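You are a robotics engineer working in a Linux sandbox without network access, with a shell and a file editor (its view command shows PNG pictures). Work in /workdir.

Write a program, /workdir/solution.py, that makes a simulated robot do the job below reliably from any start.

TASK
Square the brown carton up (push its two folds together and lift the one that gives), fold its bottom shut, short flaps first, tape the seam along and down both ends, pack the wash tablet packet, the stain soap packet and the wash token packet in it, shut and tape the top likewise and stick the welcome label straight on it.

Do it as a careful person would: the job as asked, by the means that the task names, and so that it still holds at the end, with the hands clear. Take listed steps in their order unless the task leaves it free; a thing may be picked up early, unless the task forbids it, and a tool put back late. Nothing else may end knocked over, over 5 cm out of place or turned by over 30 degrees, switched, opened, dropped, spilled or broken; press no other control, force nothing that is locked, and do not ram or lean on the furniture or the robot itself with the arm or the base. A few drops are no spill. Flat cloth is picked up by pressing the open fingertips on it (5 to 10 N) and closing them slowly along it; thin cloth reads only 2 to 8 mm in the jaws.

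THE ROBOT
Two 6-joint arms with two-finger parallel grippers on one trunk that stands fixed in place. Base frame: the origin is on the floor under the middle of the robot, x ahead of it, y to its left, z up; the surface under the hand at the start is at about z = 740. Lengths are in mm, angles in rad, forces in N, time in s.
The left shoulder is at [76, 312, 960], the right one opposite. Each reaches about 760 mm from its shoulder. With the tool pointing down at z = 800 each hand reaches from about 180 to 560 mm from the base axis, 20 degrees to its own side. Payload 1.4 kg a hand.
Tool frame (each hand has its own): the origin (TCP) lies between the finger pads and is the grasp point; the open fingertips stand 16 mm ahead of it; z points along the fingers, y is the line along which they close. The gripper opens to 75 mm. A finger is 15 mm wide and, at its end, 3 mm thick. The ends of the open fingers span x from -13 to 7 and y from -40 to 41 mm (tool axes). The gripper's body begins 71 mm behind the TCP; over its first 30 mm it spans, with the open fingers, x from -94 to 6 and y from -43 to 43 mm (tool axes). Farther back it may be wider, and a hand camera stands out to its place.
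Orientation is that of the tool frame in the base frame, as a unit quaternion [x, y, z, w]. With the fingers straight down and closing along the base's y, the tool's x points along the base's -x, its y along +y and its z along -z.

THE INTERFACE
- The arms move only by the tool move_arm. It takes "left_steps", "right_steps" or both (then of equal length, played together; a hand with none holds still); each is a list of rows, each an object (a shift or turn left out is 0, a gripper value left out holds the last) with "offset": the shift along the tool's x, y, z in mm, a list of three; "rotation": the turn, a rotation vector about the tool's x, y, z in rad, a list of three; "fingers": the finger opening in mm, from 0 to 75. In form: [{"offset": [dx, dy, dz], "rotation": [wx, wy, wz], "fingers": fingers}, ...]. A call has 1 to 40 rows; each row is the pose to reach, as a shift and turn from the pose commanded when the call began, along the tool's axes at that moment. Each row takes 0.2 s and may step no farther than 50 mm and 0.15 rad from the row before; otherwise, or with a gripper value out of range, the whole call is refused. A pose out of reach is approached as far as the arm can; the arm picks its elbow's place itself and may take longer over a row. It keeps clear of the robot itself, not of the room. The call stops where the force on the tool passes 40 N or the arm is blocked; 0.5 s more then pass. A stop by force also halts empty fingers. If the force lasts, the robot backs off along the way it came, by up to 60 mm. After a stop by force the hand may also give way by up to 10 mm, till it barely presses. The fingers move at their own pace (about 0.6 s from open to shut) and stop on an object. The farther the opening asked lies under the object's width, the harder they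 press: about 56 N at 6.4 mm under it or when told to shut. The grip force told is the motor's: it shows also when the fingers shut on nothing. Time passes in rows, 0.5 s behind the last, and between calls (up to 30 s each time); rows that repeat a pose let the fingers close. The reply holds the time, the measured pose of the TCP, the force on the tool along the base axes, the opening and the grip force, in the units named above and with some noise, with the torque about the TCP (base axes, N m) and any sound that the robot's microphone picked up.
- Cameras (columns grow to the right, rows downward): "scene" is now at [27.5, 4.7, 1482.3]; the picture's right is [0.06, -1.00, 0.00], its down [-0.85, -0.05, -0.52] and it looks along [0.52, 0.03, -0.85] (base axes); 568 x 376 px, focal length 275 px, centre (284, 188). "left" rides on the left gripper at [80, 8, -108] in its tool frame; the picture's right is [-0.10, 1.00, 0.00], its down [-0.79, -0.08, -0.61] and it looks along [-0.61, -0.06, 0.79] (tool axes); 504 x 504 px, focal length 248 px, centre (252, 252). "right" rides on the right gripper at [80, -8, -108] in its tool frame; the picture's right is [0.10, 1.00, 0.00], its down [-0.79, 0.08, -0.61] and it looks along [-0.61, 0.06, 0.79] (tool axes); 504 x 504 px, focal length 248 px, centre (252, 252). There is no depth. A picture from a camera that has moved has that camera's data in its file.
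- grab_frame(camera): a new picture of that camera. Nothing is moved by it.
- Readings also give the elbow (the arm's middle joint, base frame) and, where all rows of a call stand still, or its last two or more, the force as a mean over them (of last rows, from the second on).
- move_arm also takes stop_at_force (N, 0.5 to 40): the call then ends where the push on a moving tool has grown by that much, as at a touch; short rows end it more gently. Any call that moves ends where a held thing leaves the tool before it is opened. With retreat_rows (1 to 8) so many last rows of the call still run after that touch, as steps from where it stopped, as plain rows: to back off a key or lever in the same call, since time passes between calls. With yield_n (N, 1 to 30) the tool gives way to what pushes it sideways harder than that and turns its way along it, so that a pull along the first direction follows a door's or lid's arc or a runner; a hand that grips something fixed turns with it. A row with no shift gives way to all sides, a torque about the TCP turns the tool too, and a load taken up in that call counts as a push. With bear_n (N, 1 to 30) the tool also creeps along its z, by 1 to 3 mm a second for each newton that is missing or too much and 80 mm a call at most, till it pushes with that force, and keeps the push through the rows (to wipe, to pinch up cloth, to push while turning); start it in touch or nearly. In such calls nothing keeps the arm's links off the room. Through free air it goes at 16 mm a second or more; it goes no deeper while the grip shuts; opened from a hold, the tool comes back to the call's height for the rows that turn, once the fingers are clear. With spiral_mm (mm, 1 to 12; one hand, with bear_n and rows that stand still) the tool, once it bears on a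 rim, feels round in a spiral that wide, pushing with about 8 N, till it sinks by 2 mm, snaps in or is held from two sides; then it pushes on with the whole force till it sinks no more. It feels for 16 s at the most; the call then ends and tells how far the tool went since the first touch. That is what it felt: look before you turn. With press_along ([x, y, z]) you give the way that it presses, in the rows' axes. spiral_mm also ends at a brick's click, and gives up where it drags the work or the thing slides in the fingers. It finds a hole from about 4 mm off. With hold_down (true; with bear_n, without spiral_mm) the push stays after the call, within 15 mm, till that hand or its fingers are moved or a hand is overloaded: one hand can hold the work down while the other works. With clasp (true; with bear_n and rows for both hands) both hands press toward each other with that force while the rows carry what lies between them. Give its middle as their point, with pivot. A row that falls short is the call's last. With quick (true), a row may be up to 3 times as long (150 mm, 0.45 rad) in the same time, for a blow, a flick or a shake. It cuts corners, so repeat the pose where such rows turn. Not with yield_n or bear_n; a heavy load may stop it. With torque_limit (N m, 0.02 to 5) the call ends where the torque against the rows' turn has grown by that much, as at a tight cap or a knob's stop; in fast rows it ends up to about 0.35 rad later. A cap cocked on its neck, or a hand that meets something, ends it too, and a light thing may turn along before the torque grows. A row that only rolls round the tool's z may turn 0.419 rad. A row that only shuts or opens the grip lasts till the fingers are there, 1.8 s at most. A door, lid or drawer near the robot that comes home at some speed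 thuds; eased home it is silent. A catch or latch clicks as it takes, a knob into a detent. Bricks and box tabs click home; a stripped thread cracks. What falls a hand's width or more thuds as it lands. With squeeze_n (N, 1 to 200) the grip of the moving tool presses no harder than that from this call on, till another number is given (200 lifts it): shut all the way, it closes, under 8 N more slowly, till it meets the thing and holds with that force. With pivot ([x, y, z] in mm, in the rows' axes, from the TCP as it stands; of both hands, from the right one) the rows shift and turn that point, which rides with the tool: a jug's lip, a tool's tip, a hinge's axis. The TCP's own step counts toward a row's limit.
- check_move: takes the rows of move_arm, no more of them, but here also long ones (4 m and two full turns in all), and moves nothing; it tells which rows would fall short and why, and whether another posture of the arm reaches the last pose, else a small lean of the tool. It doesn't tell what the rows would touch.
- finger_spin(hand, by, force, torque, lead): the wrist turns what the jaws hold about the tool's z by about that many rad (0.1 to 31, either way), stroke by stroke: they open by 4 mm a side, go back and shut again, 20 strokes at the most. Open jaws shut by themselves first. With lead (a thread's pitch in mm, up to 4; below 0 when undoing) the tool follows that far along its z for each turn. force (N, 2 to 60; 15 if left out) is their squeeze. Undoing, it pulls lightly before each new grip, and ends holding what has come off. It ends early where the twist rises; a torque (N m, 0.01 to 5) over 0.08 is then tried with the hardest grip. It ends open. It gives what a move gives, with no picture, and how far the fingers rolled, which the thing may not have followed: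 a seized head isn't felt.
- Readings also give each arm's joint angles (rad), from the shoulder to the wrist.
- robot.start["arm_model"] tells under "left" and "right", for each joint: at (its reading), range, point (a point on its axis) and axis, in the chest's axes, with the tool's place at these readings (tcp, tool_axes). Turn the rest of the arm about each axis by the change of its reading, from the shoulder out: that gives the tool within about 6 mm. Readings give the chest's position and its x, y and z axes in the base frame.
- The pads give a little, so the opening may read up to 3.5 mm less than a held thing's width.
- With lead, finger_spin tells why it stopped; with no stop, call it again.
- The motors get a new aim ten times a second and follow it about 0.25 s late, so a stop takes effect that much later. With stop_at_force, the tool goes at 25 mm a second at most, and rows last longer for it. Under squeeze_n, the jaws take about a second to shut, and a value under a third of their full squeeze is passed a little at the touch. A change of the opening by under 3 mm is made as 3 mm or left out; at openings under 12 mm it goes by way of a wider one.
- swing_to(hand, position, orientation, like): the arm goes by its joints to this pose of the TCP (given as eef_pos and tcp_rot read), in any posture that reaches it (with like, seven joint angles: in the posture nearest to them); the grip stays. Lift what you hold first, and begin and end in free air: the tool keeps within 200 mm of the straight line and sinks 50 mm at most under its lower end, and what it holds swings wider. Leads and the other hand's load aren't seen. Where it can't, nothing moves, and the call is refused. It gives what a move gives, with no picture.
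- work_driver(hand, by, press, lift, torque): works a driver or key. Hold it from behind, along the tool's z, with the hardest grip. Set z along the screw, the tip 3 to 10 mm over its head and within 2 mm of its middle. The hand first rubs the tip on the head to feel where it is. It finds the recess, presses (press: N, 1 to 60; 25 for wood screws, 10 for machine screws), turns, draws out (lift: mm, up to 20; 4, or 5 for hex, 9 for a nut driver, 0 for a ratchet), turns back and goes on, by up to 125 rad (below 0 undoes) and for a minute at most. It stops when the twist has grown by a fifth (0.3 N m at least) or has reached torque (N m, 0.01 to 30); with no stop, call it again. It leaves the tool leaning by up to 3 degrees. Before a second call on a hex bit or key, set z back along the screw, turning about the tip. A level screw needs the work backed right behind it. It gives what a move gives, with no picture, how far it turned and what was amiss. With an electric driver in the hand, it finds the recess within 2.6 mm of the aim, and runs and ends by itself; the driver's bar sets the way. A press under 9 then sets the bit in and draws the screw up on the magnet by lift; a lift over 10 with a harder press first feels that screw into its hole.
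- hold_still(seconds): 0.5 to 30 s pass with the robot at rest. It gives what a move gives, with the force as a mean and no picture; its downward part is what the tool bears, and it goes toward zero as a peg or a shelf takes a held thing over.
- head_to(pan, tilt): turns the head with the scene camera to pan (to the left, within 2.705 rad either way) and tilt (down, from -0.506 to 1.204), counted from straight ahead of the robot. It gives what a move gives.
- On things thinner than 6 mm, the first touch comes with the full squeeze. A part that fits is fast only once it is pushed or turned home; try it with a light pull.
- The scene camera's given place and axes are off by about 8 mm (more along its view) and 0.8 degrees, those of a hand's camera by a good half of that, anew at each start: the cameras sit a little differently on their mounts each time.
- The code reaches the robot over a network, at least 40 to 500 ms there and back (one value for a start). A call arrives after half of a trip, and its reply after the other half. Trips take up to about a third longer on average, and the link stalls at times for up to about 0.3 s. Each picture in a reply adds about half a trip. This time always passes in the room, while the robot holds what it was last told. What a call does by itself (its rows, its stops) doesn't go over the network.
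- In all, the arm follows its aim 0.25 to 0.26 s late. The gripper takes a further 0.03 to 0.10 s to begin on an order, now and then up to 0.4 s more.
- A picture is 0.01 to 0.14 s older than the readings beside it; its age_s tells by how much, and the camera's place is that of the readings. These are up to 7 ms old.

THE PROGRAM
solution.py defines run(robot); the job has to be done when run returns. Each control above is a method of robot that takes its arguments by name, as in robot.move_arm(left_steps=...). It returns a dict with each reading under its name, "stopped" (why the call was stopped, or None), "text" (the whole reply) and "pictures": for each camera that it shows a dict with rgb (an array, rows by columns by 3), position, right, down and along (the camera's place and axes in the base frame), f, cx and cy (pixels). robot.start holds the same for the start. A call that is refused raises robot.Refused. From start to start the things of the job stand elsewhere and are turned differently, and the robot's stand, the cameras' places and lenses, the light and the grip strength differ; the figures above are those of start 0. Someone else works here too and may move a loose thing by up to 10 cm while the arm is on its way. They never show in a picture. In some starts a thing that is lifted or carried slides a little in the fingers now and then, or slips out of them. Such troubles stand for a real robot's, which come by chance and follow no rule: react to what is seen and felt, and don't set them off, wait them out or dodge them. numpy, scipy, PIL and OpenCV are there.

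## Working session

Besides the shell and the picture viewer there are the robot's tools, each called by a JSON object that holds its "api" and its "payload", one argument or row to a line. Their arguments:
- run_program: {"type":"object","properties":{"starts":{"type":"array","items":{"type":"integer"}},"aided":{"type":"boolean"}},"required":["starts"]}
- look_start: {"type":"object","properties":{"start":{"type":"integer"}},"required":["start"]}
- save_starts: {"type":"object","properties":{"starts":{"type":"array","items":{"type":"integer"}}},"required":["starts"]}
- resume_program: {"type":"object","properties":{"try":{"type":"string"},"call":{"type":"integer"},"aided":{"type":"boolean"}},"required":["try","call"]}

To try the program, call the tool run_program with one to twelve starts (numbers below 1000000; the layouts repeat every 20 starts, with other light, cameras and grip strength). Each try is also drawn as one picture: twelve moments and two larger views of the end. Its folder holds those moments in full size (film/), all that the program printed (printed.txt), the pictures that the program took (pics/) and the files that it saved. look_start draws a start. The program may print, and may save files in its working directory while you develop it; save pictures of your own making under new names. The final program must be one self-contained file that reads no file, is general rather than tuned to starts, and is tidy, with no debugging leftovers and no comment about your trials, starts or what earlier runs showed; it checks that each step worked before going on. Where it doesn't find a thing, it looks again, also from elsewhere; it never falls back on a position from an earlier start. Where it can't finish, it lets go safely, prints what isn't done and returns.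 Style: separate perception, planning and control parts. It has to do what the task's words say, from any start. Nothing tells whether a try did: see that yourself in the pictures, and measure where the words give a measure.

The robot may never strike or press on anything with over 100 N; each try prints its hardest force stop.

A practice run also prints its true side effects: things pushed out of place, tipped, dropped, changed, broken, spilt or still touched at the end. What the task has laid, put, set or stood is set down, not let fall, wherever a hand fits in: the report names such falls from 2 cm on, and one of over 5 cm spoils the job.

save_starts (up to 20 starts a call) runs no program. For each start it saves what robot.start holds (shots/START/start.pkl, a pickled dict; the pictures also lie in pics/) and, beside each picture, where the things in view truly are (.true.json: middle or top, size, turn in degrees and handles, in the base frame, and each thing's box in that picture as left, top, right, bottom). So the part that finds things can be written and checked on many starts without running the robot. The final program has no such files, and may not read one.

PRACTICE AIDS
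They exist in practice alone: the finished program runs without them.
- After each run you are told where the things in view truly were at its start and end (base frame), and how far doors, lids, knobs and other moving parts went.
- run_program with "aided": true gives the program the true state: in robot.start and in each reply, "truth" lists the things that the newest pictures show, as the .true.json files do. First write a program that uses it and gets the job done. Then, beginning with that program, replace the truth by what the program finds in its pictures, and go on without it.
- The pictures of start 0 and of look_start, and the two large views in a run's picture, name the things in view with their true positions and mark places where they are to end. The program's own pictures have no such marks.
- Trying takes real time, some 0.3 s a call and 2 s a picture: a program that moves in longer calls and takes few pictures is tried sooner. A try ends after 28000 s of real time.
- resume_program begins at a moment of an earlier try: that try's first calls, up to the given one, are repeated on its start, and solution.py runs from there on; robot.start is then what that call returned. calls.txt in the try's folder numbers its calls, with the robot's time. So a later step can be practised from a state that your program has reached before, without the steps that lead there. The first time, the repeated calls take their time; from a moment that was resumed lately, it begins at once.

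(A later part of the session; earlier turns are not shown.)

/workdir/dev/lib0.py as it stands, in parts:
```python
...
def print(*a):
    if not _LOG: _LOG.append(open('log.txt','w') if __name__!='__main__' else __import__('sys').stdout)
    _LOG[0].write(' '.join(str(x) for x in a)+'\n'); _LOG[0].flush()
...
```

```bash
cd /workdir/dev; cat dbg.py y0.py; cat mk.sh r.sh last.sh
```

```text
# ---------------- development aids ----------------
import pickle,glob,sys,os
np.set_printoptions(precision=1,suppress=True,linewidth=200)
_LOG=[]
def log(*a):
    if not _LOG: _LOG.append(open('log.txt','w') if __name__!='__main__' else sys.stdout)
    _LOG[0].write(' '.join(str(x) for x in a)+'\n'); _LOG[0].flush()
REC=[]; STATE={}
_play=Arms.play
def play(s,rows,fingers=None,**o):
    ok=_play(s,rows,fingers,**o); CALLS[0]+=0
    for h in rows:
        log('   #%d t%.0f'%(CALLS[0],s.reply['time']),h[0],s.tip(h).round().astype(int),'lag',(s.tip(h)-place(rows[h][-1]@TIP)).round().astype(int),'F',np.round(s.reply[h+'_ft_force']).astype(int),'w',s.width(h),'m%.2f'%joint_margin(s.joints(h)),s.halted or '',*[v for k,v in s.reply.items() if 'sound' in k or 'heard' in k])
    if s.halted: log('   TEXT',s.reply['text'][:700].replace('\n',' | ') if not s.reply['stopped'] else '',s.reply.get(s.halted))
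    return ok
Arms.play=play
CALLS=[0]
class Spy:
    def __init__(s,robot): s._r=robot; s.start=robot.start; s.Refused=robot.Refused; s.truth={}; s.last=robot.start; s.take(robot.start)
    def take(s,r):
        s.truth={t['name'].replace('brown carton ','').replace('brown ',''):t for t in r.get('truth',[])}; s.last=r
    def __getattr__(s,n):
        f=getattr(s._r,n)
        def g(**k):
            r=f(**k); CALLS[0]+=1; s.take(r); return r
        return g
def save(A,**kw):
    STATE.update(kw); pickle.dump(dict(aim=A.aim,load=A.load,things={k:[(b.pose,2*b.half,b.name) for b in v] for k,v in A.scene.things.items()},state=STATE,pose={h:A.pose(h) for h in HANDS},calls=CALLS[0]),open('save_%d.pkl'%CALLS[0],'wb')); log('SAVED at call',CALLS[0],os.path.basename(os.getcwd()))
def begin(robot):
    robot=Spy(robot); A=Arms(robot,Scene())
    if robot.start['time']>0:
        for f in sorted(glob.glob('/workdir/runs/*/save_*.pkl'))[::-1]:
            d=pickle.load(open(f,'rb'))
            if all(gap_between(d['pose'][h],A.pose(h))[0]<1.5 for h in HANDS):
                A.aim,A.load,A.scene.things=d['aim'],d['load'],{k:[Block(*b) for b in v] for k,v in d['things'].items()}; STATE.update(d['state']); CALLS[0]=d['calls']; log('resumed',f); break
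        else: log('NO SAVE FOUND'); CALLS[0]=int(os.environ.get('C0',STATE.get('c0',0)))
    return A
def true_box(A,pic='scene'):
    if pic: A.picture(pic)
    t=A.robot.truth; Wd=STATE.get('W',90)
    for n,k in(('left wall',0),('right wall',0),('back wall',1)):
        if n in t: Wd=180-t[n]['now'] if k else t[n]['now']; break
    STATE['W']=Wd; fl={n:v['now'] for n,v in t.items() if 'flap' in n}
    c,s=75*np.cos(np.radians(Wd)),75*np.sin(np.radians(Wd)); K=np.array([[-110-c,s,0],[110-c,s,0],[110+c,-s,0],[-110+c,-s,0]]); a_=[];b_=[]
    for i,w in enumerate(['front','right','back','left']):
        a,b=K[i],K[(i+1)%4]; n=np.cross(EZ,unit(b-a)); m=(a+b)/2+1.5*n; h=46.7 if i%2 else 50.7
        k='carton' if i==0 else w+' wall'
        if k in t: a_.append(m); b_.append(t[k]['centre'])
        for e,en in((1,'top'),(-1,'bottom')):
            k=f'{w} {en} flap'
            if k in t:
                an=np.radians(fl[k]); pv=m+e*h*EZ; a_+=[pv,pv+38.2*(e*EZ*np.cos(an)-n*np.sin(an))]; b_+=[t[k]['pivot'],t[k]['centre']]
    if len(a_)<4: log('BOX ?'); return None
    a_=np.array(a_);b_=np.array(b_); R=Rotation.align_vectors(b_-b_.mean(0),a_-a_.mean(0))[0].as_matrix(); T=shift(b_.mean(0)-R@a_.mean(0)); T[:3,:3]=R
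    log('BOX',place(T),'yaw %.1f'%(yaw_of(T)/DEG),'Z',np.round(R[:,2]*100),'W %.0f'%Wd,' '.join('%s=%.0f'%(''.join(w[0] for w in n.split()[:2]).upper(),a) for n,a in sorted(fl.items()) if abs(a)>1),
        {k:(v.get('centre'),v.get('size')) for k,v in t.items() if 'tape' in k and 'gun' not in k} or '')
    return T
def true_pose(A,name):
    v=A.robot.truth[name]; return flat_pose(*v['centre'],v['yaw']*DEG)
def true_scene(A):
    for n,v in A.robot.truth.items():
        if 'size' in v and 'centre' in v and any(k in n for k in('packet','feeder','leaflet','welcome label')): A.scene.things[n]=[Block(true_pose(A,n),v['size'],n)]
class Fake:
    """kinematic stand-in for dry runs"""
    class Refused(Exception): pass
    def __init__(s,poses=None,widths=(0,0),time=0,truth=()):
        s.P=dict(poses); s.w=dict(zip(HANDS,widths)); s.t=time; s.truth=list(truth); s.start=s.reply()
    def reply(s):
        r=dict(time=s.t,stopped=None,text='',truth=s.truth,pictures={c:None for c in('scene','left','right')})
        for h in HANDS:
            r.update({h+'_eef_pos':place(s.P[h]),h+'_tcp_rot':Rotation.from_matrix(s.P[h][:3,:3]).as_quat(),h+'_width':s.w[h],h+'_ft_force':np.zeros(3),h+'_finger_force':0,h+'_joint angles':np.insert(joints_for(h,s.P[h]),2,0)})
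        return r
    def move_arm(s,**k):
        for h in HANDS:
            rows=k.get(h+'_steps'); 
            if not rows: continue
            P=np.array([s.P[h]]+[s.P[h]@shift(r['offset'])@turn(r['rotation'],1.) for r in rows]); d,a=gap_between(P[:-1],P[1:])
            assert d.max()<=50 and a.max()<=.15,(d.max(),a.max())
            m=reach_margin(h,P[1:]).min()
            if m<0: log('   !! margin',h,m,joints_for(h,P[1:])[reach_margin(h,P[1:]).argmin()].round(2).tolist())
            s.P[h]=P[-1]; s.w[h]=rows[-1].get('fingers',s.w[h]); n=len(rows)
        s.t+=.2*n+.6; return s.reply()
    def grab_frame(s,camera): return s.reply()
    def hold_still(s,seconds): return s.reply()
    def head_to(s,**k): return s.reply()
def dry(run_,f,start=None,widths=(0,0)):
    global save
    sys.path.insert(0,'/workdir/dev'); from lay import truth
    d=pickle.load(open(glob.glob('/workdir/runs/'+f)[0],'rb')); save=lambda A,**k:STATE.update(k); STATE['dry']=1
    run_(Fake(d['pose'],widths,1,truth(start).values() if start is not None else ()))
_true_box=true_box
def true_box(A,pic='scene',expect=None):
    if STATE.get('dry'): return expect
    return _true_box(A,pic)
def upright(T):
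    if T[2,2]<0: T=T@turn(EX,np.pi)
    return flat_pose(*place(T),yaw_of(T))
def facing(T,yaw):
    return T@turn(EZ,np.pi) if abs(wrap(yaw_of(T)-yaw))>np.pi/2 else T
def turn_by_flap(A,hand,box,goal,side):
    way=blend(box,goal,np.linspace(0,1,7))
    G=np.array([shift(x,side*76.5,LONG_HINGE+FLAP-12)@turn(EY,t)@DOWN@turn(EZ,r) for x in(0,) for t in np.arange(-60,61,10)*DEG for r in(0,np.pi)])
    P=way[None]@G[:,None]
    i,m,c=choose(hand,P,0.3*(1+G[:,2,2]),hand_balls(hand,30),A.scene.blocks(['carton']),A.balls(OTHER[hand])); log('turn',i,m,c)
    A.travel(hand,shift(0,0,50)@P[i,0],50); A.follow({hand:P[i,0]},12); A.settle({hand:P[i,0]}); A.grip(hand,0)
    A.follow({hand:shift(0,0,3)@P[i]},12,.08); A.settle({hand:P[i,-1]}); A.grip(hand,50); A.follow({hand:shift(0,0,50)@P[i,-1]})
def flap_touch(box,s,a,r,lean,F=0,roll=0):
    a=a*DEG; hand='left' if s>0 else 'right'
    T=box@shift(0,s*76.5,LONG_HINGE)@turn(EX,s*a)@shift(0,s*4.5,r)
    R=moved_to(box@turn(EX,-s*lean*DEG)@DOWN,place(T))@inv(TIP)
    return pressing(hand,R,-s*F*T[:3,1])
def gun_grip(beta,rev,x=-50): return frame([x,-18,-6],np.array([np.sin(beta*DEG),0,-np.cos(beta*DEG)]),rev*EX)
def gun_blocks(G): return [b.carried(G) for b in GUN_BLOCKS]
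def take_gun(A,G,grip):
    T=G@grip; A.scene.things['gun']=gun_blocks(G)
    A.travel('right',shift(0,0,70)@T,60); A.follow({'right':T},12); A.settle({'right':T}); A.grip('right',0,squeeze_n=200)
    del A.scene.things['gun']; A.load['right']=carry_balls(inv(grip),GUN_BALLS)
def put_gun(A,G,grip):
    T=G@grip; A.follow({'right':shift(0,0,12)@T},10); A.settle({'right':shift(0,0,12)@T}); A.follow({'right':shift(0,0,-16)@A.aim['right']},4); A.follow({'right':T},4); A.grip('right',60); A.load['right']=np.zeros((0,4))
    A.follow({'right':shift(0,0,80)@T}); A.scene.things['gun']=gun_blocks(G)
def true_gun(A,expect,pic='scene'):
    if STATE.get('dry'): return expect
    A.picture(pic)
    if 'red tape gun' not in A.robot.truth: A.picture('right')
    g=A.robot.truth['red tape gun']; log('GUN',g['centre'],g['yaw'],g['tilt']); return true_pose(A,'red tape gun')
def flap_push(box,s,a,r,lean,N=0,D=0,half=76.5,hinge=LONG_HINGE,off=4.):
    hand='left' if s>0 else 'right'
    T=box@shift(0,s*half,hinge)@turn(EX,s*a*DEG)@shift(0,s*off,r)
    R=moved_to(box@turn(EX,-s*lean*DEG)@turn(EY,-10*DEG)@DOWN,place(T))@inv(TIP)
    return pressing(hand,R,-s*N*T[:3,1]-D*T[:3,2])
def fold_one(A,box,s,half=76.5,hinge=LONG_HINGE,out=15):
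    hand='left' if s>0 else 'right'; other=OTHER[hand]
    back=lambda gap:moved_to(box@turn(EX,s*50*DEG)@turn(EY,-10*DEG)@DOWN,carry(box,[0,-s*(half+3+gap),hinge-12]))@inv(TIP)
    push=lambda y,z,lean:moved_to(box@turn(EY,-out*DEG)@turn(EX,-s*lean*DEG)@DOWN@turn(EZ,s*np.pi/2),carry(box,[0,s*(half+y),hinge+z]))@inv(TIP)
    A.travel(other,back(28),0); A.travel(hand,push(65,55,5),0); A.follow({hand:push(40,52,5),other:back(3)},10)
    K=[(40,52,5),(-8,52,5),(-27,48,8),(-42,37,14),(-51,20,18),(-53,0,20)]
    log('left',A.trace({hand:[push(*k) for k in K]},{other:back(0)},watch=lambda:true_box(A,None)))
    A.follow({other:back(30),hand:push(-53,4,20)},8)
    A.follow({hand:[push(*k) for k in((-50,25,20),(-32,55,20),(-5,85,20))]},10)
def lane_gun(lane,s,z,phi,y=0):
    """roller middle at (s,y,z) of the lane frame (x travel, origin on the top at its middle)"""
    p=phi*DEG; R=np.eye(4); R[:3,:3]=np.array([[-np.cos(p),0,-np.sin(p)],[-np.sin(p),0,np.cos(p)],[0,1,0]]).T
    return lane@shift(s,y,z)@R@shift(-ROLLER)
def gun_tool(lane,s,z,phi,grip,Fs=0,Fz=0,y=0):
    T=lane_gun(lane,s,z,phi,y)@grip
    return pressing('right',T,lane[:3,:3]@[Fs,0,Fz],carry(inv(grip),ROLLER))
def show_tape(A,pic=None):
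    if pic: A.picture(pic)
    if STATE.get('dry'): return
    for k,v in A.robot.truth.items():
        if 'tape' in k or 'strip' in k: log('   T',k,{a:b for a,b in v.items() if a not in('name','box')})
def roller_at(A,lane,grip): return carry(inv(lane)@A.pose('right')@inv(grip),ROLLER)
def stroke(A,lane,grip,sag,s,z,phi,Fs=0,Fz=0,y=0,step=6):
    P=gun_tool(lane,s,z,phi,grip,Fs,Fz,y); A.follow({'right':tool_pose('right',joints_for('right',P)+sag)},step)
    G=inv(lane)@A.pose('right')@inv(grip); log('roller',carry(G,ROLLER),'phi %.0f'%(np.arctan2(-G[2,0],-G[0,0])/DEG),'cmd',s,z,phi,Fs,Fz); true_box(A,None)
CAM_ALONG={'left':unit([-.61,-.06,.79]),'right':unit([-.61,.06,.79])}
def look_pose(A,hand,target,frm,dist=260,cone=20,below=12,opening=0):
    """tool pose whose camera sees the target from about the direction frm"""
    R,t=orientations(-unit(frm),cone*DEG); a=carry(turn(EY,below*DEG),CAM_ALONG[hand]); a=unit(CAM_ALONG[hand]+np.tan(below*DEG)*np.array([-.79,0,-.61]))
    C=frame(CAMERA_AT[hand],a,EX); P=moved_to(R,np.asarray(target)-dist*R[:,:3,2])@inv(C)
    i,m,c=choose(hand,P[:,None],t+.3*(1-np.abs(P[:,2,0]*0+1))+.4*np.abs(P[:,2,1]),A.tool_balls(hand,opening),A.scene.blocks(),A.balls(OTHER[hand]),room=50); log('look',m,c)
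    return P[i]
def look(A,hand,target,frm,opening=0,**k):
    A.travel(hand,look_pose(A,hand,target,frm,opening=opening,**k),opening); return A.picture(hand)
GUN_WEIGHT=4.7
def gun_strain(q,grip,force):
    """joint offsets for the gun's weight and a force exerted by the roller"""
    T=tool_pose('right',q); axes,pts=joint_axes('right',q); G=T@inv(grip)
    tq=lambda p,f:np.sum(axes*np.cross(p-pts,f),-1)
    return (tq(carry(G,ROLLER),force)+tq(carry(G,[10,0,0]),GUN_WEIGHT*EZ))/JOINT_STIFFNESS
class Stroke:
    def __init__(s,A,lane,grip): s.A,s.lane,s.grip,s.trim=A,lane,grip,np.zeros(6)
    def at(s): return roller_at(s.A,s.lane,s.grip)
    def go(s,p,phi,n=None,F=0,y=0,gain=.6,step=6,follow=True):
        """n: outward normal in (s,z)"""
        A=s.A; p=np.array([p[0],y,p[1]],float); f=np.zeros(3)
        if n is not None:
            n=unit([n[0],0,n[1]]); f=-F*n
            if follow: p=p+n*np.clip((s.at()-p)@n,-10,10)
        q=joints_for('right',lane_gun(s.lane,p[0],p[2],phi,p[1])@s.grip)
        A.follow({'right':tool_pose('right',q+gun_strain(q,s.grip,s.lane[:3,:3]@f)+s.trim)},step)
        r=s.at()
        if n is not None: p=p+n*((r-p)@n)
        e=joints_for('right',lane_gun(s.lane,p[0],p[2],phi,p[1])@s.grip)-A.joints('right'); s.trim=np.clip(s.trim+gain*e,-.12,.12)
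        G=inv(s.lane)@A.pose('right')@inv(s.grip); log('roller',r,'phi %.0f'%(np.arctan2(-G[2,0],-G[0,0])/DEG),'cmd',p,phi,F,'trim',s.trim/DEG); true_box(A,None)
#!/bin/bash
cat /workdir/src/[a-y]_*.py /workdir/dev/dbg.py /workdir/dev/$1 > /workdir/solution.py; cd /workdir; python3 -m py_compile solution.py
#!/bin/bash
R=$(ls -d /workdir/runs/* | tail -1); grep -E "${1:-RES|TRUTH|!!}" $R/log.txt | cut -c1-${2:-200}; cp $R/film.png /tmp/f.png
#!/bin/bash
# last.sh "left:-1 scene:-2 ..." [cols] [scale]: montage of pictures of the latest run
R=$(ls -d /workdir/runs/* | tail -1); F=""
for s in $1; do c=${s%%:*}; i=${s##*:}; F="$F $(python3 -c "import glob;f=sorted(glob.glob('$R/pics/*_$c.png'),key=lambda s:int(s.split('/')[-1].split('_')[0]));print(f[$i])")"; done
python3 /workdir/dev/mont.py /tmp/a.png ${2:-3} ${3:-1} $F
```

```bash
cd /workdir/dev; for f in e2.py e6.py x2.py x5.py; do echo "#### $f"; cat $f; done; echo "### x6"; tail -16 x6.py; echo '### lib1'; cat lib1.py | head -142
```

```text
#### e2.py
def run(robot):
    b=Bot(robot); t=tr(b); o,ex,ey=cframe(b)
    def press(o,ex,F,z=0):
        return {h:(*loaded(h,*tipped(o+ex*x+ez*(zz+z),nat(h,o+ex*x,20)),-ez*F),0) for h,x,zz in (('left',-60,10),('right',180,12))}
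    b.go(press(o,ex,0,100)); b.go(press(o,ex,0,10)); b.go(press(o,ex,6))
    b.go(press(np.array([385,90,740.]),ex,6),speed=10); tr(b); b.go(press(np.array([385,90,740.]),ex,0,100)); tr(b)
    o,ex,ey=cframe(b)
    if o[0]>420: return
    RLf=lambda tl:frame(-ez*np.cos(np.radians(tl))+ex*np.sin(np.radians(tl)),-ey)
    RRf=lambda tl:frame(-ez*np.cos(np.radians(tl))-ex*np.sin(np.radians(tl)),-ey)
    RL=RLf(40); RR=RRf(40)
    tipL=lambda x,z:o+ex*x+ez*z-RL[:,2]*16
    tipR=lambda x,z:o+ex*x+ez*z-RR[:,2]*16
    b.go({'left':(tipL(-125,130),RL,0),'right':(tipR(275,130),RR,0)})
    b.go({'left':(tipL(-125,20),RL,0),'right':(tipR(275,20),RR,0)})
    b.go({'left':(tipL(-125,-5),RL,0),'right':(tipR(275,-5),RR,0)})
    zl=tip(b,'left')[2]-740; zr=tip(b,'right')[2]-740; hr=7.5
    b.go({'left':(tipL(-122,zl-1),RL,0),'right':(tipR(275,zr+hr),RR,0)})
    b.go({'left':(tipL(-110,zl-1),RL,0),'right':(tipR(258,zr+hr),RR,0)})
    for F,z in [(6,0),(8,10),(12,12),(16,12)]:
        b.go({'left':(*loaded('left',tipL(-112,zl-1),RL,ex*F),0),'right':(*loaded('right',tipR(262,zr+hr+z),RR,-ex*F),0)},speed=15); print('RES',W(b))
        if W(b)>6: break
    def arc(an,F,r=148):
        a=np.radians(an); d=ex*np.cos(a/2.5)+ez*np.sin(a/2.5)
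        if an>90: d=ex*np.cos(np.radians(36))+ez*np.sin(np.radians(36))
        b.go({'left':(*loaded('left',tipL(-112,zl-1),RL,ex*F-ez*2),0),'right':(*loaded('right',tipR(110+152*np.cos(a)+3*np.sin(a),zr+3+r*np.sin(a)),RR,-d*F),0)},speed=8)
        print('RES',an,F,'W',W(b),'F',b.r['right_ft_force'],b.r['left_ft_force'],T(b)['carton']['centre'] if 'carton' in T(b) else '')
    for an,F in [(15,9),(25,6),(35,5),(45,4),(60,4),(75,4)]: arc(an,F)
    RL=RLf(57); RR=RRf(55)
    for an,F in [(75,4),(90,4),(100,4),(110,4),(120,4),(130,4)]: arc(an,F)
    tr(b); b.pic('left'); b.pic('right')
    for an,F in [(120,0),(105,0),(90,0),(75,0),(60,0),(45,0)]: arc(an,F)
    robot.hold_still(seconds=5); tr(b); print('RES',W(b))
#### e6.py
def run(robot):
    b=Bot(robot); resume(b); c,R=look(b); yaw=np.arctan2(R[1,0],R[0,0])+np.pi/2
    b.go({h:(b.cmd[h][0]+[0,SIDE[h]*50,60],b.cmd[h][1],0) for h in SIDE})
    tumble(b,c,yaw,np.array([380,0,860.]),0,45,-45,905,dz=2)
    b.go({h:(np.array([300,SIDE[h]*300,950.]),DOWN,0) for h in SIDE}); look(b)
#### x2.py
def turn_by_flap(A,hand,box,goal,side):
    way=blend(box,goal,np.linspace(0,1,7))
    G=np.array([shift(x,side*76.5,LONG_HINGE+FLAP-12)@turn(EY,t)@DOWN@turn(EZ,r) for x in(0,) for t in np.arange(-60,61,10)*DEG for r in(0,np.pi)])
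    P=way[None]@G[:,None]
    i,m,c=choose(hand,P,0.3*(1+G[:,2,2]),hand_balls(hand,30),A.scene.blocks(['carton']),A.balls(OTHER[hand])); log('turn',i,m,c)
    A.travel(hand,shift(0,0,50)@P[i,0],50); A.follow({hand:P[i,0]},12); A.settle({hand:P[i,0]}); A.grip(hand,0)
    A.follow({hand:shift(0,0,3)@P[i]},12,.08); A.settle({hand:P[i,-1]}); A.grip(hand,50); A.follow({hand:shift(0,0,50)@P[i,-1]})
def flap_touch(box,s,a,r,lean,F=0,roll=0):
    a=a*DEG; hand='left' if s>0 else 'right'
    T=box@shift(0,s*76.5,LONG_HINGE)@turn(EX,s*a)@shift(0,s*4.5,r)
    R=moved_to(box@turn(EX,-s*lean*DEG)@DOWN,place(T))@inv(TIP)
    return pressing(hand,R,-s*F*T[:3,1])
def run(robot):
    STATE['c0']=69; A=begin(robot); box=facing(upright(true_box(A,expect=flat_pose(378.5,-2.7,866.4,-96.4*DEG))),-np.pi/2)@turn(EZ,np.pi/2); true_scene(A)
    def G(inset,depth): return {h:box@shift(-42,SIDE[h]*(110-inset),SHORT_HINGE-depth)@DOWN@inv(TIP) for h in HANDS}
    A.follow(G(10,-35),10); A.follow(G(18,-35),10,fingers={h:60 for h in HANDS},rest=2); A.settle(G(18,-35))
    A.follow(G(18,15),5); true_box(A,None); A.follow(G(18,28),4); true_box(A,None)
    A.follow(G(10,28),2,fingers={h:(60,35) for h in HANDS},squeeze_n=15); true_box(A,None)
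    A.follow(G(3,28),2,fingers={h:(35,16) for h in HANDS},rest=2); true_box(A,None)
    A.follow(G(2,28),2,fingers={h:11 for h in HANDS},rest=3); true_box(A,None); log(A.reply['left_finger_force'],A.reply['right_finger_force']); A.picture('left')
    A.follow(G(15,28),4,fingers={h:(11,55) for h in HANDS},squeeze_n=200); A.follow(G(15,-40),8); 
    box=facing(upright(true_box(A,expect=box@turn(EZ,-np.pi/2))),-np.pi/2)
    A.scene.things['carton']=carton_blocks(box,upper=(0,88*DEG)); save(A)
    A.travel('left',shift(330,380,1020)@turn(EY,-.5)@DOWN,0)
    turn_by_flap(A,'right',box,flat_pose(400,0,place(box)[2],-np.pi),-1)
    box=facing(upright(true_box(A,expect=flat_pose(400,0,866.4,0))),0); A.scene.things['carton']=carton_blocks(box,upper=(0,88*DEG))
    for h in HANDS: A.travel(h,shift(0,SIDE[h]*25,0)@flap_touch(box,SIDE[h],0,58,35),0)
    save(A,box=box)
    def arc(L,F,r=58,lean=35):
        A.follow({h:[flap_touch(box,SIDE[h],a,r,lean,F) for a in L] for h in HANDS},6); true_box(A,None)
    arc([0],1); arc([10,20,30],2); arc([40,50,60],2); arc([70,80,90],2,55); arc([90],4,55); arc([90],8,55); A.picture('left')
    arc([90,75,60,45,30,15],0); true_box(A); save(A)
if __name__=='__main__':
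    STATE['dry']=1; save=lambda A,**k:0
    run(Fake({h:shift(350,SIDE[h]*75,960)@turn(EX,-SIDE[h]*.1)@turn(EY,-.2)@DOWN for h in HANDS}))
#### x5.py
def turn_by_flap(A,hand,box,goal,side):
    way=blend(box,goal,np.linspace(0,1,7))
    G=np.array([shift(x,side*76.5,LONG_HINGE+FLAP-12)@turn(EY,t)@DOWN@turn(EZ,r) for x in(0,) for t in np.arange(-60,61,10)*DEG for r in(0,np.pi)])
    P=way[None]@G[:,None]
    i,m,c=choose(hand,P,0.3*(1+G[:,2,2]),hand_balls(hand,30),A.scene.blocks(['carton']),A.balls(OTHER[hand])); log('turn',i,m,c)
    A.travel(hand,shift(0,0,50)@P[i,0],50); A.follow({hand:P[i,0]},12); A.settle({hand:P[i,0]}); A.grip(hand,0)
    A.follow({hand:shift(0,0,3)@P[i]},12,.08); A.settle({hand:P[i,-1]}); A.grip(hand,50); A.follow({hand:shift(0,0,50)@P[i,-1]})
def flap_touch(box,s,a,r,lean,F=0,roll=0):
    a=a*DEG; hand='left' if s>0 else 'right'
    T=box@shift(0,s*76.5,LONG_HINGE)@turn(EX,s*a)@shift(0,s*4.5,r)
    R=moved_to(box@turn(EX,-s*lean*DEG)@DOWN,place(T))@inv(TIP)
    return pressing(hand,R,-s*F*T[:3,1])
def gun_grip(beta,rev,x=-50): return frame([x,-18,-6],np.array([np.sin(beta*DEG),0,-np.cos(beta*DEG)]),rev*EX)
def gun_blocks(G): return [b.carried(G) for b in GUN_BLOCKS]
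def take_gun(A,G,grip):
    T=G@grip; A.scene.things['gun']=gun_blocks(G)
    A.travel('right',shift(0,0,70)@T,60); A.follow({'right':T},12); A.settle({'right':T}); A.grip('right',0,squeeze_n=200)
    del A.scene.things['gun']; A.load['right']=carry_balls(inv(grip),GUN_BALLS)
def put_gun(A,G,grip):
    T=G@grip; A.follow({'right':shift(0,0,12)@T},10); A.settle({'right':shift(0,0,12)@T}); A.follow({'right':shift(0,0,-16)@A.aim['right']},4); A.follow({'right':T},4); A.grip('right',60); A.load['right']=np.zeros((0,4))
    A.follow({'right':shift(0,0,80)@T}); A.scene.things['gun']=gun_blocks(G)
def true_gun(A,expect,pic='scene'):
    if STATE.get('dry'): return expect
    A.picture(pic)
    if 'red tape gun' not in A.robot.truth: A.picture('right')
    g=A.robot.truth['red tape gun']; log('GUN',g['centre'],g['yaw'],g['tilt']); return true_pose(A,'red tape gun')
def flap_push(box,s,a,r,lean,N=0,D=0,half=76.5,hinge=LONG_HINGE,off=4.):
    hand='left' if s>0 else 'right'
    T=box@shift(0,s*half,hinge)@turn(EX,s*a*DEG)@shift(0,s*off,r)
    R=moved_to(box@turn(EX,-s*lean*DEG)@turn(EY,-10*DEG)@DOWN,place(T))@inv(TIP)
    return pressing(hand,R,-s*N*T[:3,1]-D*T[:3,2])
def fold_one(A,box,s,half=76.5,hinge=LONG_HINGE,out=15):
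    hand='left' if s>0 else 'right'; other=OTHER[hand]
    back=lambda gap:moved_to(box@turn(EX,s*50*DEG)@turn(EY,-10*DEG)@DOWN,carry(box,[0,-s*(half+3+gap),hinge-12]))@inv(TIP)
    push=lambda y,z,lean:moved_to(box@turn(EY,-out*DEG)@turn(EX,-s*lean*DEG)@DOWN@turn(EZ,s*np.pi/2),carry(box,[0,s*(half+y),hinge+z]))@inv(TIP)
    A.travel(other,back(28),0); A.travel(hand,push(65,55,5),0); A.follow({hand:push(40,52,5),other:back(3)},10)
    K=[(40,52,5),(-8,52,5),(-27,48,8),(-42,37,14),(-51,20,18),(-53,0,20)]
    log('left',A.trace({hand:[push(*k) for k in K]},{other:back(0)},watch=lambda:true_box(A,None)))
    A.follow({other:back(30),hand:push(-53,4,20)},8)
    A.follow({hand:[push(*k) for k in((-50,25,20),(-32,55,20),(-5,85,20))]},10)
def run(robot):
    A=begin(robot); box=STATE['box']; true_scene(A)
    fold_one(A,shift(0,5,0)@box,1); box=facing(upright(true_box(A,expect=box)),0); A.scene.things['carton']=carton_blocks(box,upper=(0,90*DEG))[:2*3]+carton_blocks(box,upper=(0,90*DEG))[6:]
    A.scene.things['carton'][1]=carton_blocks(box,upper=(48*DEG,90*DEG))[1]
    fold_one(A,shift(0,5,0)@box,-1)
    box=facing(upright(true_box(A,expect=box)),0); A.scene.things['carton']=carton_blocks(box,upper=(48*DEG,90*DEG))
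    A.travel('left',shift(330,380,1020)@turn(EY,-.5)@DOWN,0); save(A,box=box)
    G0=flat_pose(504,-388,769,-2*DEG); G1=flat_pose(400,-410,769,-95*DEG)
    g=gun_grip(15,-1); take_gun(A,G0,g); A.follow({'right':shift(0,0,50)@G0@g},10); A.travel('right',shift(0,0,50)@G1@g,step=20); put_gun(A,G1,g)
    G1=true_gun(A,G1); g=gun_grip(0,1); take_gun(A,G1,g); A.follow({'right':shift(0,0,100)@G1@g},10); true_gun(A,G1); save(A,grip=g)
if __name__=='__main__': dry(run,'034*/save_102.pkl',8)
### x6
        G=inv(s.lane)@A.pose('right')@inv(s.grip); log('roller',r,'phi %.0f'%(np.arctan2(-G[2,0],-G[0,0])/DEG),'cmd',p,phi,F,'trim',s.trim/DEG); true_box(A,None)
def run(robot):
    A=begin(robot); grip=STATE['grip']; L0=STATE['lane']; lane=shift(3,8,4)@L0
    S=Stroke(A,lane,grip); S.trim=np.array([.1,0,.5,-.9,-.3,-.3])*DEG
    S.go((112,14),40,(0,1),4); S.go((130,5),39,gain=.5)
    for i in range(4):
        S.go((136,-16),38,gain=.7)
        if S.at()[2]<-11: break
    S.go((128,-14),38,(1,0),4,follow=False)
    for z in(-24,-36,-48): S.go((128,z),38,(1,0),4)
    save(A,trim=S.trim)
    for p in(44,50,56,62,68): S.go((128,-48),p,(1,0),4)
    S.go((160,-40),55); S.go((165,10),55); S.go((165,30),55,y=60);  A.picture('scene'); save(A)
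    A.follow({'left':shift(0,0,30)@A.pose('left')})
    look(A,'left',carry(lane,[110,0,-20]),[-.6,.8,.4],dist=260,opening=75)
if __name__=='__main__': dry(run,'051*/save_213.pkl',8,(0,22))
### lib1

def T(b):
    return {t['name'].replace('brown carton ','').replace('brown ',''):t for t in b.r.get('truth',[])}
def tr(b,pic='scene'):
    if pic:
        r=b.robot.grab_frame(camera=pic); b.r=dict(b.r,truth=r['truth'])
    t=T(b); s=''
    if 'carton' in t: c=t['carton']; s+=f"carton {c['centre']} yaw {c['yaw']} tilt {c['tilt']} z {c['foot_top_z']} "
    A={''.join(w[0] for w in n.split()).upper():v['now'] for n,v in sorted(t.items()) if 'now' in v}
    W=A.get('LW',A.get('RW',180-A.get('BW',999)))
    s+=f'W={W:.1f} '+' '.join(f'{k}={v:.0f}' for k,v in A.items() if k[-1]=='F' and abs(v)>0.7)
    print('  TRUTH',s); return t
def path(b,P,**kw):
    """P: hand -> list of (p,R,f), one a row"""
    n=max(len(v) for v in P.values())
    for i in range(0,n,40):
        a={}
        for h,rows in P.items():
            rows=(rows+[rows[-1]]*n)[i:min(i+40,n)]; p0,R0=b.cmd[h]
            for p,R,f in rows:
                q=ik(h,p,R)
                if margin(q)<0: print('  !! limit',h,p,q)
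            a[h+'_steps']=[dict(offset=list(R0.T@(p-p0)),rotation=list(logR(R0.T@R)),**({} if f is None else {'fingers':f})) for p,R,f in rows]
            b.cmd[h]=(np.array(rows[-1][0],float),rows[-1][1])
        b.r=b.robot.move_arm(**a,**kw)
        for h in P: b.show(h)
        if 'sound' in b.r['text'] or 'heard' in b.r['text']: print([l for l in b.r['text'].split('\n') if 'sound' in l or 'heard' in l])
REC=[]
_show=Bot.show
def show(s,h):
    _show(s,h); REC.append((h,s.cmd[h],{k:v for k,v in s.r.items() if k not in('pictures','arm_model')})); pickle.dump(REC,open('rec.pkl','wb'))
Bot.show=show
def jac(h,q):
    p,R=fk(h,q); J=np.zeros((6,6))
    for i in range(6):
        d=q.copy(); d[i]+=1e-5; p2,R2=fk(h,d); J[:3,i]=(p2-p)/1e-5/1000; J[3:,i]=logR(R2@R.T)/1e-5
    return J
KQ=np.array([80,80,80,10,10,10.])
def loaded(h,p,R,F,at=(0,0,16),M=(0,0,0)):
    """command that brings the tool to p,R while it exerts F at the tool point 'at'"""
    q=ik(h,p,R); F=np.array(F,float); W=np.r_[F,np.cross(R@np.array(at)/1000,F)+M]
    return fk(h,q+jac(h,q).T@W/KQ)
def W(b):
    t=T(b)
    for n,k in(('left wall',0),('right wall',0),('back wall',1)):
        if n in t: return round(180-t[n]['now'] if k else t[n]['now'],1)
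def cframe(b):
    c=T(b)['carton']; a=np.radians(c['yaw']); return np.array([*c['centre'][:2],740.]),Rz(a)[:,0],Rz(a)[:,1]
ez=np.array([0,0,1.])
def tip(b,h):
    p,R=b.pose(h); return p+16*R[:,2]
def resume(b):
    import glob
    t=b.r['time']
    if t==0: return
    for f in sorted(glob.glob('/workdir/runs/*/rec.pkl'))[::-1]:
        try: rec=pickle.load(open(f,'rb'))
        except Exception: continue
        rec=[x for x in rec if x[2]['time']<=t+0.05]
        if rec and all(np.linalg.norm(np.array(rec[-1][2][h+'_eef_pos'])-b.pose(h)[0])<3 for h in SIDE) and t-rec[-1][2]['time']<15:
            for h,c,r in rec: b.cmd[h]=c
            REC.extend(rec); print('resumed from',f); return
    raise Exception('no record')
def nat(h,p,lean=0,roll=0):
    az=np.arctan2(p[1]-300*SIDE[h],p[0]-60)
    return Rz(az)@Ry(-np.radians(lean))@DOWN@Rz(np.radians(roll))
def tipped(p,R): return np.array(p,float)-16*R[:,2],R
def line(a,b,step=15,turn=0.08):
    (p0,R0),(p1,R1)=a[:2],b[:2]; w=logR(R0.T@R1)
    n=max(1,int(np.ceil(max(np.linalg.norm(p1-p0)/step,np.linalg.norm(w)/turn))))
    return [(p0+(p1-p0)*k/n,R0@rv(w*k/n)) for k in range(1,n+1)]
def cen(b,n): return np.array(T(b)[n]['centre'])
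def look(b):
    tr(b); print('RES',{k:(v['centre'],v.get('now')) for k,v in T(b).items() if 'wall' in k})
def clasp_pose(h,c,yaw,half,tau,pitch):
    s=SIDE[h]; Y=Rz(yaw)
    return tipped(c+Y@[0,s*half,0],Y@Ry(-np.radians(pitch))@Rx(-s*np.radians(tau))@DOWN)
def tumble(b,c0,yaw0,c1,yaw1,p0,p1,zup,F=7,tau=60,half=112):
    b.go({h:(*clasp_pose(h,c0+ez*100,yaw0,half+40,tau,p0),0) for h in SIDE})
    b.go({h:(*clasp_pose(h,c0,yaw0,half+30,tau,p0),0) for h in SIDE})
    b.go({h:(*clasp_pose(h,c0,yaw0,half,tau,p0),0) for h in SIDE},speed=8)
    def P(c,yaw,pi,F): return {h:(*loaded(h,*clasp_pose(h,c,yaw,half,tau,pi),Rz(yaw)@[0,-SIDE[h]*F,0]),0) for h in SIDE}
    b.go(P(c0,yaw0,p0,F),speed=5); look(b)
    up0=np.r_[c0[:2],zup]; up1=np.r_[c1[:2],zup]
    b.go(P(up0,yaw0,p0,F),speed=10); look(b)
    rows=[P(up0+(up1-up0)*u,yaw0+(yaw1-yaw0)*u,p0+(p1-p0)*u,F) for u in np.linspace(0,1,25)[1:]]
    path(b,{h:[r[h] for r in rows] for h in SIDE}); look(b)
    b.go(P(c1,yaw1,p1,F),speed=6); look(b)
    b.go(P(c1,yaw1,p1,0),speed=5)
    b.go({h:(*clasp_pose(h,c1,yaw1,half+40,tau,p1),0) for h in SIDE},speed=8); look(b)
WALLS=['front','right','back','left']
def panels(Wd,fl={}):
    """name -> centre, axes (along hinge, away from hinge, normal), half sizes, pivot; box frame"""
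    c,s=75*np.cos(np.radians(Wd)),75*np.sin(np.radians(Wd))
    K=np.array([[-110-c,s,0],[110-c,s,0],[110+c,-s,0],[-110+c,-s,0]]); P={}
    for i,w in enumerate(WALLS):
        a,b=K[i],K[(i+1)%4]; u=unit(b-a); n=np.cross(ez,u); m=(a+b)/2+1.5*n; h=46.7 if i%2 else 50.7; L=np.linalg.norm(b-a)/2
        P[w+' wall']=(m,np.c_[u,ez,n],np.array([L,h,1.5]),None)
        for e,en in((1,'top'),(-1,'bottom')):
            an=np.radians(fl.get(f'{w} {en} flap',0)); d=e*ez*np.cos(an)-n*np.sin(an); pv=m+e*h*ez
            P[f'{w} {en} flap']=(pv+38.2*d,np.c_[u,d,np.cross(u,d)],np.array([L-3,37.5,1.5]),pv)
    return P
def box(b,show=True):
    t=T(b); Wd=W(b)
    if Wd is None: Wd=b.__dict__.get('Wd',90)
    b.Wd=Wd
    fl={n:v['now'] for n,v in t.items() if 'flap' in n}; P=panels(Wd,fl); A=[];B=[]
    for n,v in t.items():
        n='front wall' if n=='carton' else n
        if n in P:
            A.append(P[n][0]); B.append(v['centre'])
            if 'flap' in n: A.append(P[n][3]); B.append(v['pivot'])
    A=np.array(A);B=np.array(B); 
    if len(A)<4: print('BOX ?'); return None,None
    R=Rot.align_vectors(B-B.mean(0),A-A.mean(0))[0].as_matrix(); c=B.mean(0)-R@A.mean(0)
    if show: print('BOX',c,'yaw %.1f'%np.degrees(np.arctan2(R[1,0],R[0,0])),'X',np.round(R[:,0]*100),'Z',np.round(R[:,2]*100),'W',Wd,' '.join('%s=%.0f'%(''.join(w[0] for w in n.split()[:2]).upper(),a) for n,a in sorted(fl.items()) if abs(a)>1),'res %.1f'%np.abs(A@R.T+c-B).max())
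    return c,R
def look(b,pic='scene'):
    r=b.robot.grab_frame(camera=pic); b.r=dict(b.r,truth=r['truth']); return box(b)
def clasp_pose(h,c,yaw,half,spin,lean,dz=0):
    s=SIDE[h]; Y=Rz(yaw)
    R=Y@Ry(-lean)@Rx(s*np.radians(11))@Ry(lean)@Ry(-np.radians(spin))@Rx(-s*np.pi/2)@DOWN
    return tipped(c+Y@[0,s*half,0]+Y@Ry(-np.radians(spin))@[-s*dz*.7,0,-s*dz*.7]*1,R)
def tumble(b,c0,yaw0,c1,yaw1,p0,p1,zup,F=5,half=114,dz=0):
    up0=np.r_[c0[:2],zup]; up1=np.r_[c1[:2],zup]
    keys=[(c0+ez*40,yaw0,40,p0),(c0,yaw0,25,p0),(c0,yaw0,-12,p0),(up0,yaw0,-12,p0),(up1,yaw1,-12,p1),(c1,yaw1,-12,p1),(c1,yaw1,30,p1)]
    L={h:max(np.radians(np.arange(-80,81,5)),key=lambda l:min(.3,*[margin(ik(h,*clasp_pose(h,c,y,half+d,sp,l))+[0,0,0,0,0.2,0]) for c,y,d,sp in keys])-abs(l)*.05) for h in SIDE}; print('lean',L)
    G=lambda c,yaw,d,sp:{h:(*clasp_pose(h,c,yaw,half+d,sp,L[h],dz=dz),0) for h in SIDE}
    b.go(G(c0+ez*40,yaw0,40,p0)); b.go(G(c0,yaw0,25,p0)); b.go(G(c0,yaw0,2,p0),speed=8)
    def P(c,yaw,pi,F): return {h:(*loaded(h,*clasp_pose(h,c,yaw,half,pi,L[h],dz=dz),Rz(yaw)@[0,-SIDE[h]*F,.5]),0) for h in SIDE}
    b.go(P(c0,yaw0,p0,F),speed=4); look(b)
    b.go(P(up0,yaw0,p0,F),speed=10); look(b)
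    rows=[P(up0+(up1-up0)*u,yaw0+(yaw1-yaw0)*u,p0+(p1-p0)*u,F) for u in np.linspace(0,1,25)[1:]]
    path(b,{h:[r[h] for r in rows] for h in SIDE}); look(b)
    b.go(P(c1,yaw1,p1,F),speed=6); look(b)
    b.go(P(c1,yaw1,p1,0),speed=5)
    b.go(G(c1,yaw1,30,p1),speed=8); look(b)
def show(s,h):
    if any('out of reach' in k for k in s.r):
        print('  !!',[(k,v) for k,v in s.r.items() if 'out of reach' in k]); s.cmd={k:s.pose(k) for k in SIDE}
    _show(s,h); REC.append((h,s.cmd[h],{k:v for k,v in s.r.items() if k not in('pictures','arm_model')})); pickle.dump(REC,open('rec.pkl','wb'))
Bot.show=show
```

```bash
cd /workdir/dev; cat lay.py mont.py crop.py; ls /workdir/shots/0 /workdir/shots/0/pics; python3 -c "
import json
d=json.load(open('/workdir/shots/8/pics/000_scene.true.json'))
for t in d['things']: print(t)
print([k for k in d if k!='things'])
print(open('/workdir/shots/8/pics/000_scene.json').read())
"
```

```text
import json,glob,pickle,numpy as np,cv2
def truth(i):
    T={}
    for f in glob.glob(f'/workdir/shots/{i}/pics/*.true.json'):
        for t in json.load(open(f))['things']: T[t['name']]=t
    return T
if __name__=='__main__':
  tiles=[]
  for i in range(20):
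    s=pickle.load(open(f'/workdir/shots/{i}/start.pkl','rb')); P=s['pictures']['scene']
    k=4.; W,H=int(1500/k),int(900/k)
    Y,X=np.meshgrid(750-np.arange(W)*k,1000-np.arange(H)*k)
    D=np.dstack([X,Y,X*0+742])-P['position']; z=D@P['along']
    u=(D@P['right'])/z*P['f']+P['cx']; v=(D@P['down'])/z*P['f']+P['cy']
    im=cv2.remap(np.ascontiguousarray(P['rgb'][...,::-1]),u.astype('f4'),v.astype('f4'),cv2.INTER_LINEAR)
    px=lambda p:(int((750-p[1])/k),int((1000-p[0])/k))
    for n,t in truth(i).items():
        if 'size' not in t or 'centre' not in t: continue
        a=np.radians(t['yaw']); ex=np.array([np.cos(a),np.sin(a)]); ey=np.array([-ex[1],ex[0]]); c=np.array(t['centre'][:2]); sx,sy=t['size'][:2]
        if n=='brown carton': c=c+75*ex; sx,sy=370,250
        cv2.polylines(im,[np.array([px(c+ex*sx/2*a+ey*sy/2*b) for a,b in[(1,1),(1,-1),(-1,-1),(-1,1)]])],True,(0,255,255),1)
    cv2.drawMarker(im,px([400,0]),(0,255,0),0,10); cv2.putText(im,str(i),(5,20),0,0.7,(255,0,255),2)
    tiles.append(im)
  cv2.imwrite('/tmp/a.png',np.vstack([np.hstack(tiles[r*4:r*4+4]) for r in range(5)]))
import sys
from PIL import Image, ImageDraw
# usage: mont.py out cols scale files...   (hand pictures are turned upright by 180 deg)
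out,cols,sc=sys.argv[1],int(sys.argv[2]),float(sys.argv[3]); fs=sys.argv[4:]
ims=[]
for f in fs:
    im=Image.open(f).convert('RGB')
    if im.size[0]==im.size[1]: im=im.rotate(180)
    im=im.resize((int(im.size[0]*sc),int(im.size[1]*sc)),Image.LANCZOS); ImageDraw.Draw(im).text((3,3),f.split('/')[-1],fill=(255,255,0)); ims.append(im)
w=max(i.size[0] for i in ims);h=max(i.size[1] for i in ims)
W=Image.new('RGB',(w*cols,h*((len(ims)+cols-1)//cols)))
for k,i in enumerate(ims): W.paste(i,((k%cols)*w,(k//cols)*h))
W.save(out)
import cv2,glob,sys,numpy as np
# crop.py cam x0 y0 x1 y1 scale cols [first [last]]
cam=sys.argv[1]; x0,y0,x1,y1,sc,cols=map(float,sys.argv[2:8]); R=sorted(glob.glob('/workdir/runs/*'))[-1]
F=sorted(glob.glob(R+'/pics/*_%s.png'%cam),key=lambda s:int(s.split('/')[-1].split('_')[0]))
if len(sys.argv)>8: F=F[int(sys.argv[8]):int(sys.argv[9]) if len(sys.argv)>9 else None]
I=[cv2.putText(cv2.resize((cv2.imread(f) if cam=="scene" else cv2.imread(f)[::-1,::-1].copy())[int(y0):int(y1),int(x0):int(x1)],None,fx=sc,fy=sc,interpolation=cv2.INTER_CUBIC),f.split('/')[-1],(3,12),0,.4,(0,255,255)) for f in F]; cols=int(cols)
I+=[I[0]*0]*(-len(I)%cols); cv2.imwrite('/tmp/a.png',np.vstack([np.hstack(I[i:i+cols]) for i in range(0,len(I),cols)]))
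/workdir/shots/0:
pics
start.pkl

/workdir/shots/0/pics:
000_left.json
000_left.png
000_left.true.json
000_right.json
000_right.png
000_right.true.json
000_scene.json
000_scene.png
000_scene.true.json
{'name': 'brown carton', 'centre': [476.0, 97.0, 742.0], 'size': [220.0, 101.0, 4.0], 'yaw': -90.0, 'tilt': 0, 'foot_top_z': [740.0, 743.0]}
{'name': 'wash tablet packet', 'centre': [575.0, 414.0, 758.0], 'size': [88.0, 54.0, 36.0], 'yaw': -31.0, 'tilt': 0, 'foot_top_z': [740.0, 776.0], 'box': [209, 156, 231, 174]}
{'name': 'brown carton inside', 'top': [431.0, 97.0, 818.0], 'size': [208.0, 138.0], 'yaw': -90.0}
{'name': 'stain soap packet', 'centre': [348.0, 355.0, 755.0], 'size': [84.0, 50.0, 30.0], 'yaw': 94.0, 'tilt': 0, 'foot_top_z': [740.0, 770.0], 'box': [197, 204, 227, 224]}
{'name': 'wash token packet', 'centre': [683.0, 122.0, 755.0], 'size': [62.0, 34.0, 30.0], 'yaw': -36.0, 'tilt': 0, 'foot_top_z': [740.0, 770.0], 'box': [290, 147, 307, 164]}
{'name': 'welcome label', 'centre': [590.0, -235.0, 815.0], 'size': [76.0, 114.0, 0.0], 'yaw': -90.0, 'tilt': 0, 'foot_top_z': [814.0, 816.0], 'box': [383, 188, 399, 197]}
{'name': 'brown carton back bottom flap', 'centre': [387.0, -53.0, 751.0], 'handles': [[357.0, -88.0, 751.0]], 'moves': 'turns', 'axis': [0.0, -1.0, 0.0], 'pivot': [425.0, -53.0, 751.0], 'now': 0.0, 'shut_open': [90.0, 0.0], 'box': [297, 214, 364, 250]}
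{'name': 'brown carton left bottom flap', 'centre': [391.0, 132.0, 748.0], 'handles': [[361.0, 108.0, 749.0]], 'moves': 'turns', 'axis': [0.0, -1.0, 0.03], 'pivot': [429.0, 132.0, 748.0], 'now': 0.0, 'shut_open': [90.0, 0.0], 'box': [255, 205, 300, 233]}
{'name': 'brown carton left wall', 'centre': [476.0, 132.0, 748.0], 'moves': 'turns', 'axis': [-1.0, 0.0, 0.0], 'pivot': [476.0, 57.0, 749.0], 'now': 2.0, 'shut_open': [90.0, 0.0], 'box': [260, 184, 306, 213]}
{'name': 'brown carton front bottom flap', 'centre': [387.0, 97.0, 742.0], 'handles': [[357.0, 133.0, 742.0]], 'moves': 'turns', 'axis': [0.0, 1.0, 0.0], 'pivot': [425.0, 97.0, 742.0], 'now': 0.0, 'shut_open': [90.0, 0.0], 'box': [254, 215, 316, 240]}
{'name': 'brown carton back wall', 'centre': [476.0, -53.0, 751.0], 'moves': 'turns', 'axis': [-1.0, 0.0, 0.0], 'pivot': [475.0, -163.0, 749.0], 'now': 178.0, 'shut_open': [90.0, 0.0], 'box': [301, 190, 343, 223]}
{'name': 'brown carton left top flap', 'centre': [561.0, 132.0, 748.0], 'handles': [[591.0, 132.0, 748.0]], 'moves': 'turns', 'axis': [0.0, 1.0, -0.03], 'pivot': [523.0, 132.0, 748.0], 'now': 0.0, 'shut_open': [90.0, 0.0], 'box': [269, 169, 309, 191]}
{'name': 'brown carton front top flap', 'centre': [565.0, 97.0, 742.0], 'handles': [[594.0, 97.0, 742.0]], 'moves': 'turns', 'axis': [0.0, -1.0, 0.0], 'pivot': [526.0, 97.0, 742.0], 'now': 0.0, 'shut_open': [90.0, 0.0]}
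{'name': 'brown carton back top flap', 'centre': [564.0, -53.0, 751.0], 'handles': [[594.0, -53.0, 751.0]], 'moves': 'turns', 'axis': [0.0, 1.0, 0.0], 'pivot': [526.0, -53.0, 751.0], 'now': 0.0, 'shut_open': [90.0, 0.0], 'box': [308, 175, 331, 192]}
['time_s']
{"position": [29.3, 19.3, 1486.6], "right": [0.2486, -0.9686, 0.0], "down": [-0.7964, -0.2044, -0.5692], "along": [0.5513, 0.1415, -0.8222], "f": 238.0, "cx": 284.0, "cy": 188.0, "age_s": 0.041}
```

View /workdir/start0/pics/000_scene.png

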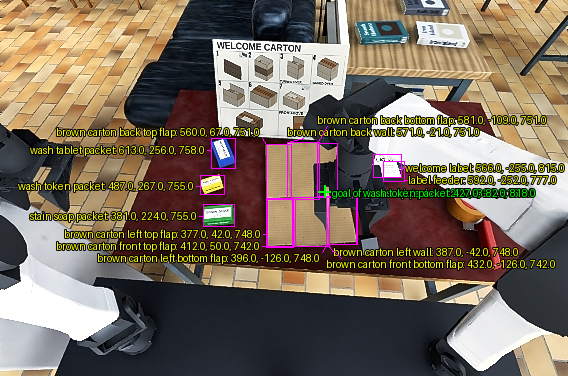

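```bash
cd /workdir/runs; ls; for r in 026* 034* 040* 041* 053*; do echo $r; ls $r/pics | grep png | tr '\n' ' '; echo; done; head -c 1500 053*/calls.txt | tail -c 600
```

```text
002_start1
003_start3
004_start3
005_start5
006_start2
007_start2
008_start2
009_start14
010_start14
011_start14
012_start15
013_start15
014_start15
015_start15
016_start15
017_start9
018_start3
019_start8
020_start8
021_start8
022_start8
023_start8
024_start8
025_start8
026_start8
027_start8
028_start8
029_start8
030_start8
031_start8
032_start8
033_start8
034_start8
035_start8
036_start8
037_start8
038_start8
039_start8
040_start8
041_start8
042_start8
043_start8
044_start8
045_start8
046_start8
047_start8
048_start8
049_start8
050_start8
051_start8
052_start8
053_start8
026_start8
048_scene.png 055_scene.png 057_scene.png 060_scene.png 062_scene.png 065_scene.png 067_scene.png 
034_start8
128_scene.png 129_scene.png 139_left.png 142_scene.png 
040_start8
162_scene.png 185_scene.png 205_scene.png 212_scene.png 
041_start8
215_scene.png 217_left.png 221_left.png 229_left.png 230_scene.png 
053_start8
284_scene.png 287_left.png 
7.7 s grab_frame
49 70.1 s move_arm
50 70.4 s grab_frame
51 71.6 s move_arm
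52 73.3 s move_arm
53 73.5 s grab_frame
54 77.8 s move_arm
55 78.0 s grab_frame
56 78.3 s grab_frame
57 80.6 s move_arm
58 81.5 s move_arm
59 84.3 s move_arm
60 87.5 s move_arm
61 90.7 s move_arm
62 95.1 s move_arm
63 98.9 s move_arm
64 103.9 s move_arm
65 104.2 s grab_frame
66 104.5 s grab_frame
67 109.0 s move_arm
68 109.2 s grab_frame
69 120.0 s hold_still
70 120.2 s grab_frame
71 121.9 s move_arm
72 123.2 s move_arm
73 124.1 s move_arm
74 125.3 s move_arm
75 126.4 s move_arm
76 129.1 s move_arm
77 130.7 s move_arm
```

```bash
cd /workdir/runs; python3 ../dev/mont.py /tmp/a.png 3 1 034*/pics/139_left.png 041*/pics/217_left.png 053*/pics/287_left.png 034*/pics/142_scene.png 040*/pics/212_scene.png 053*/pics/284_scene.png
```

```text
(no output)
```

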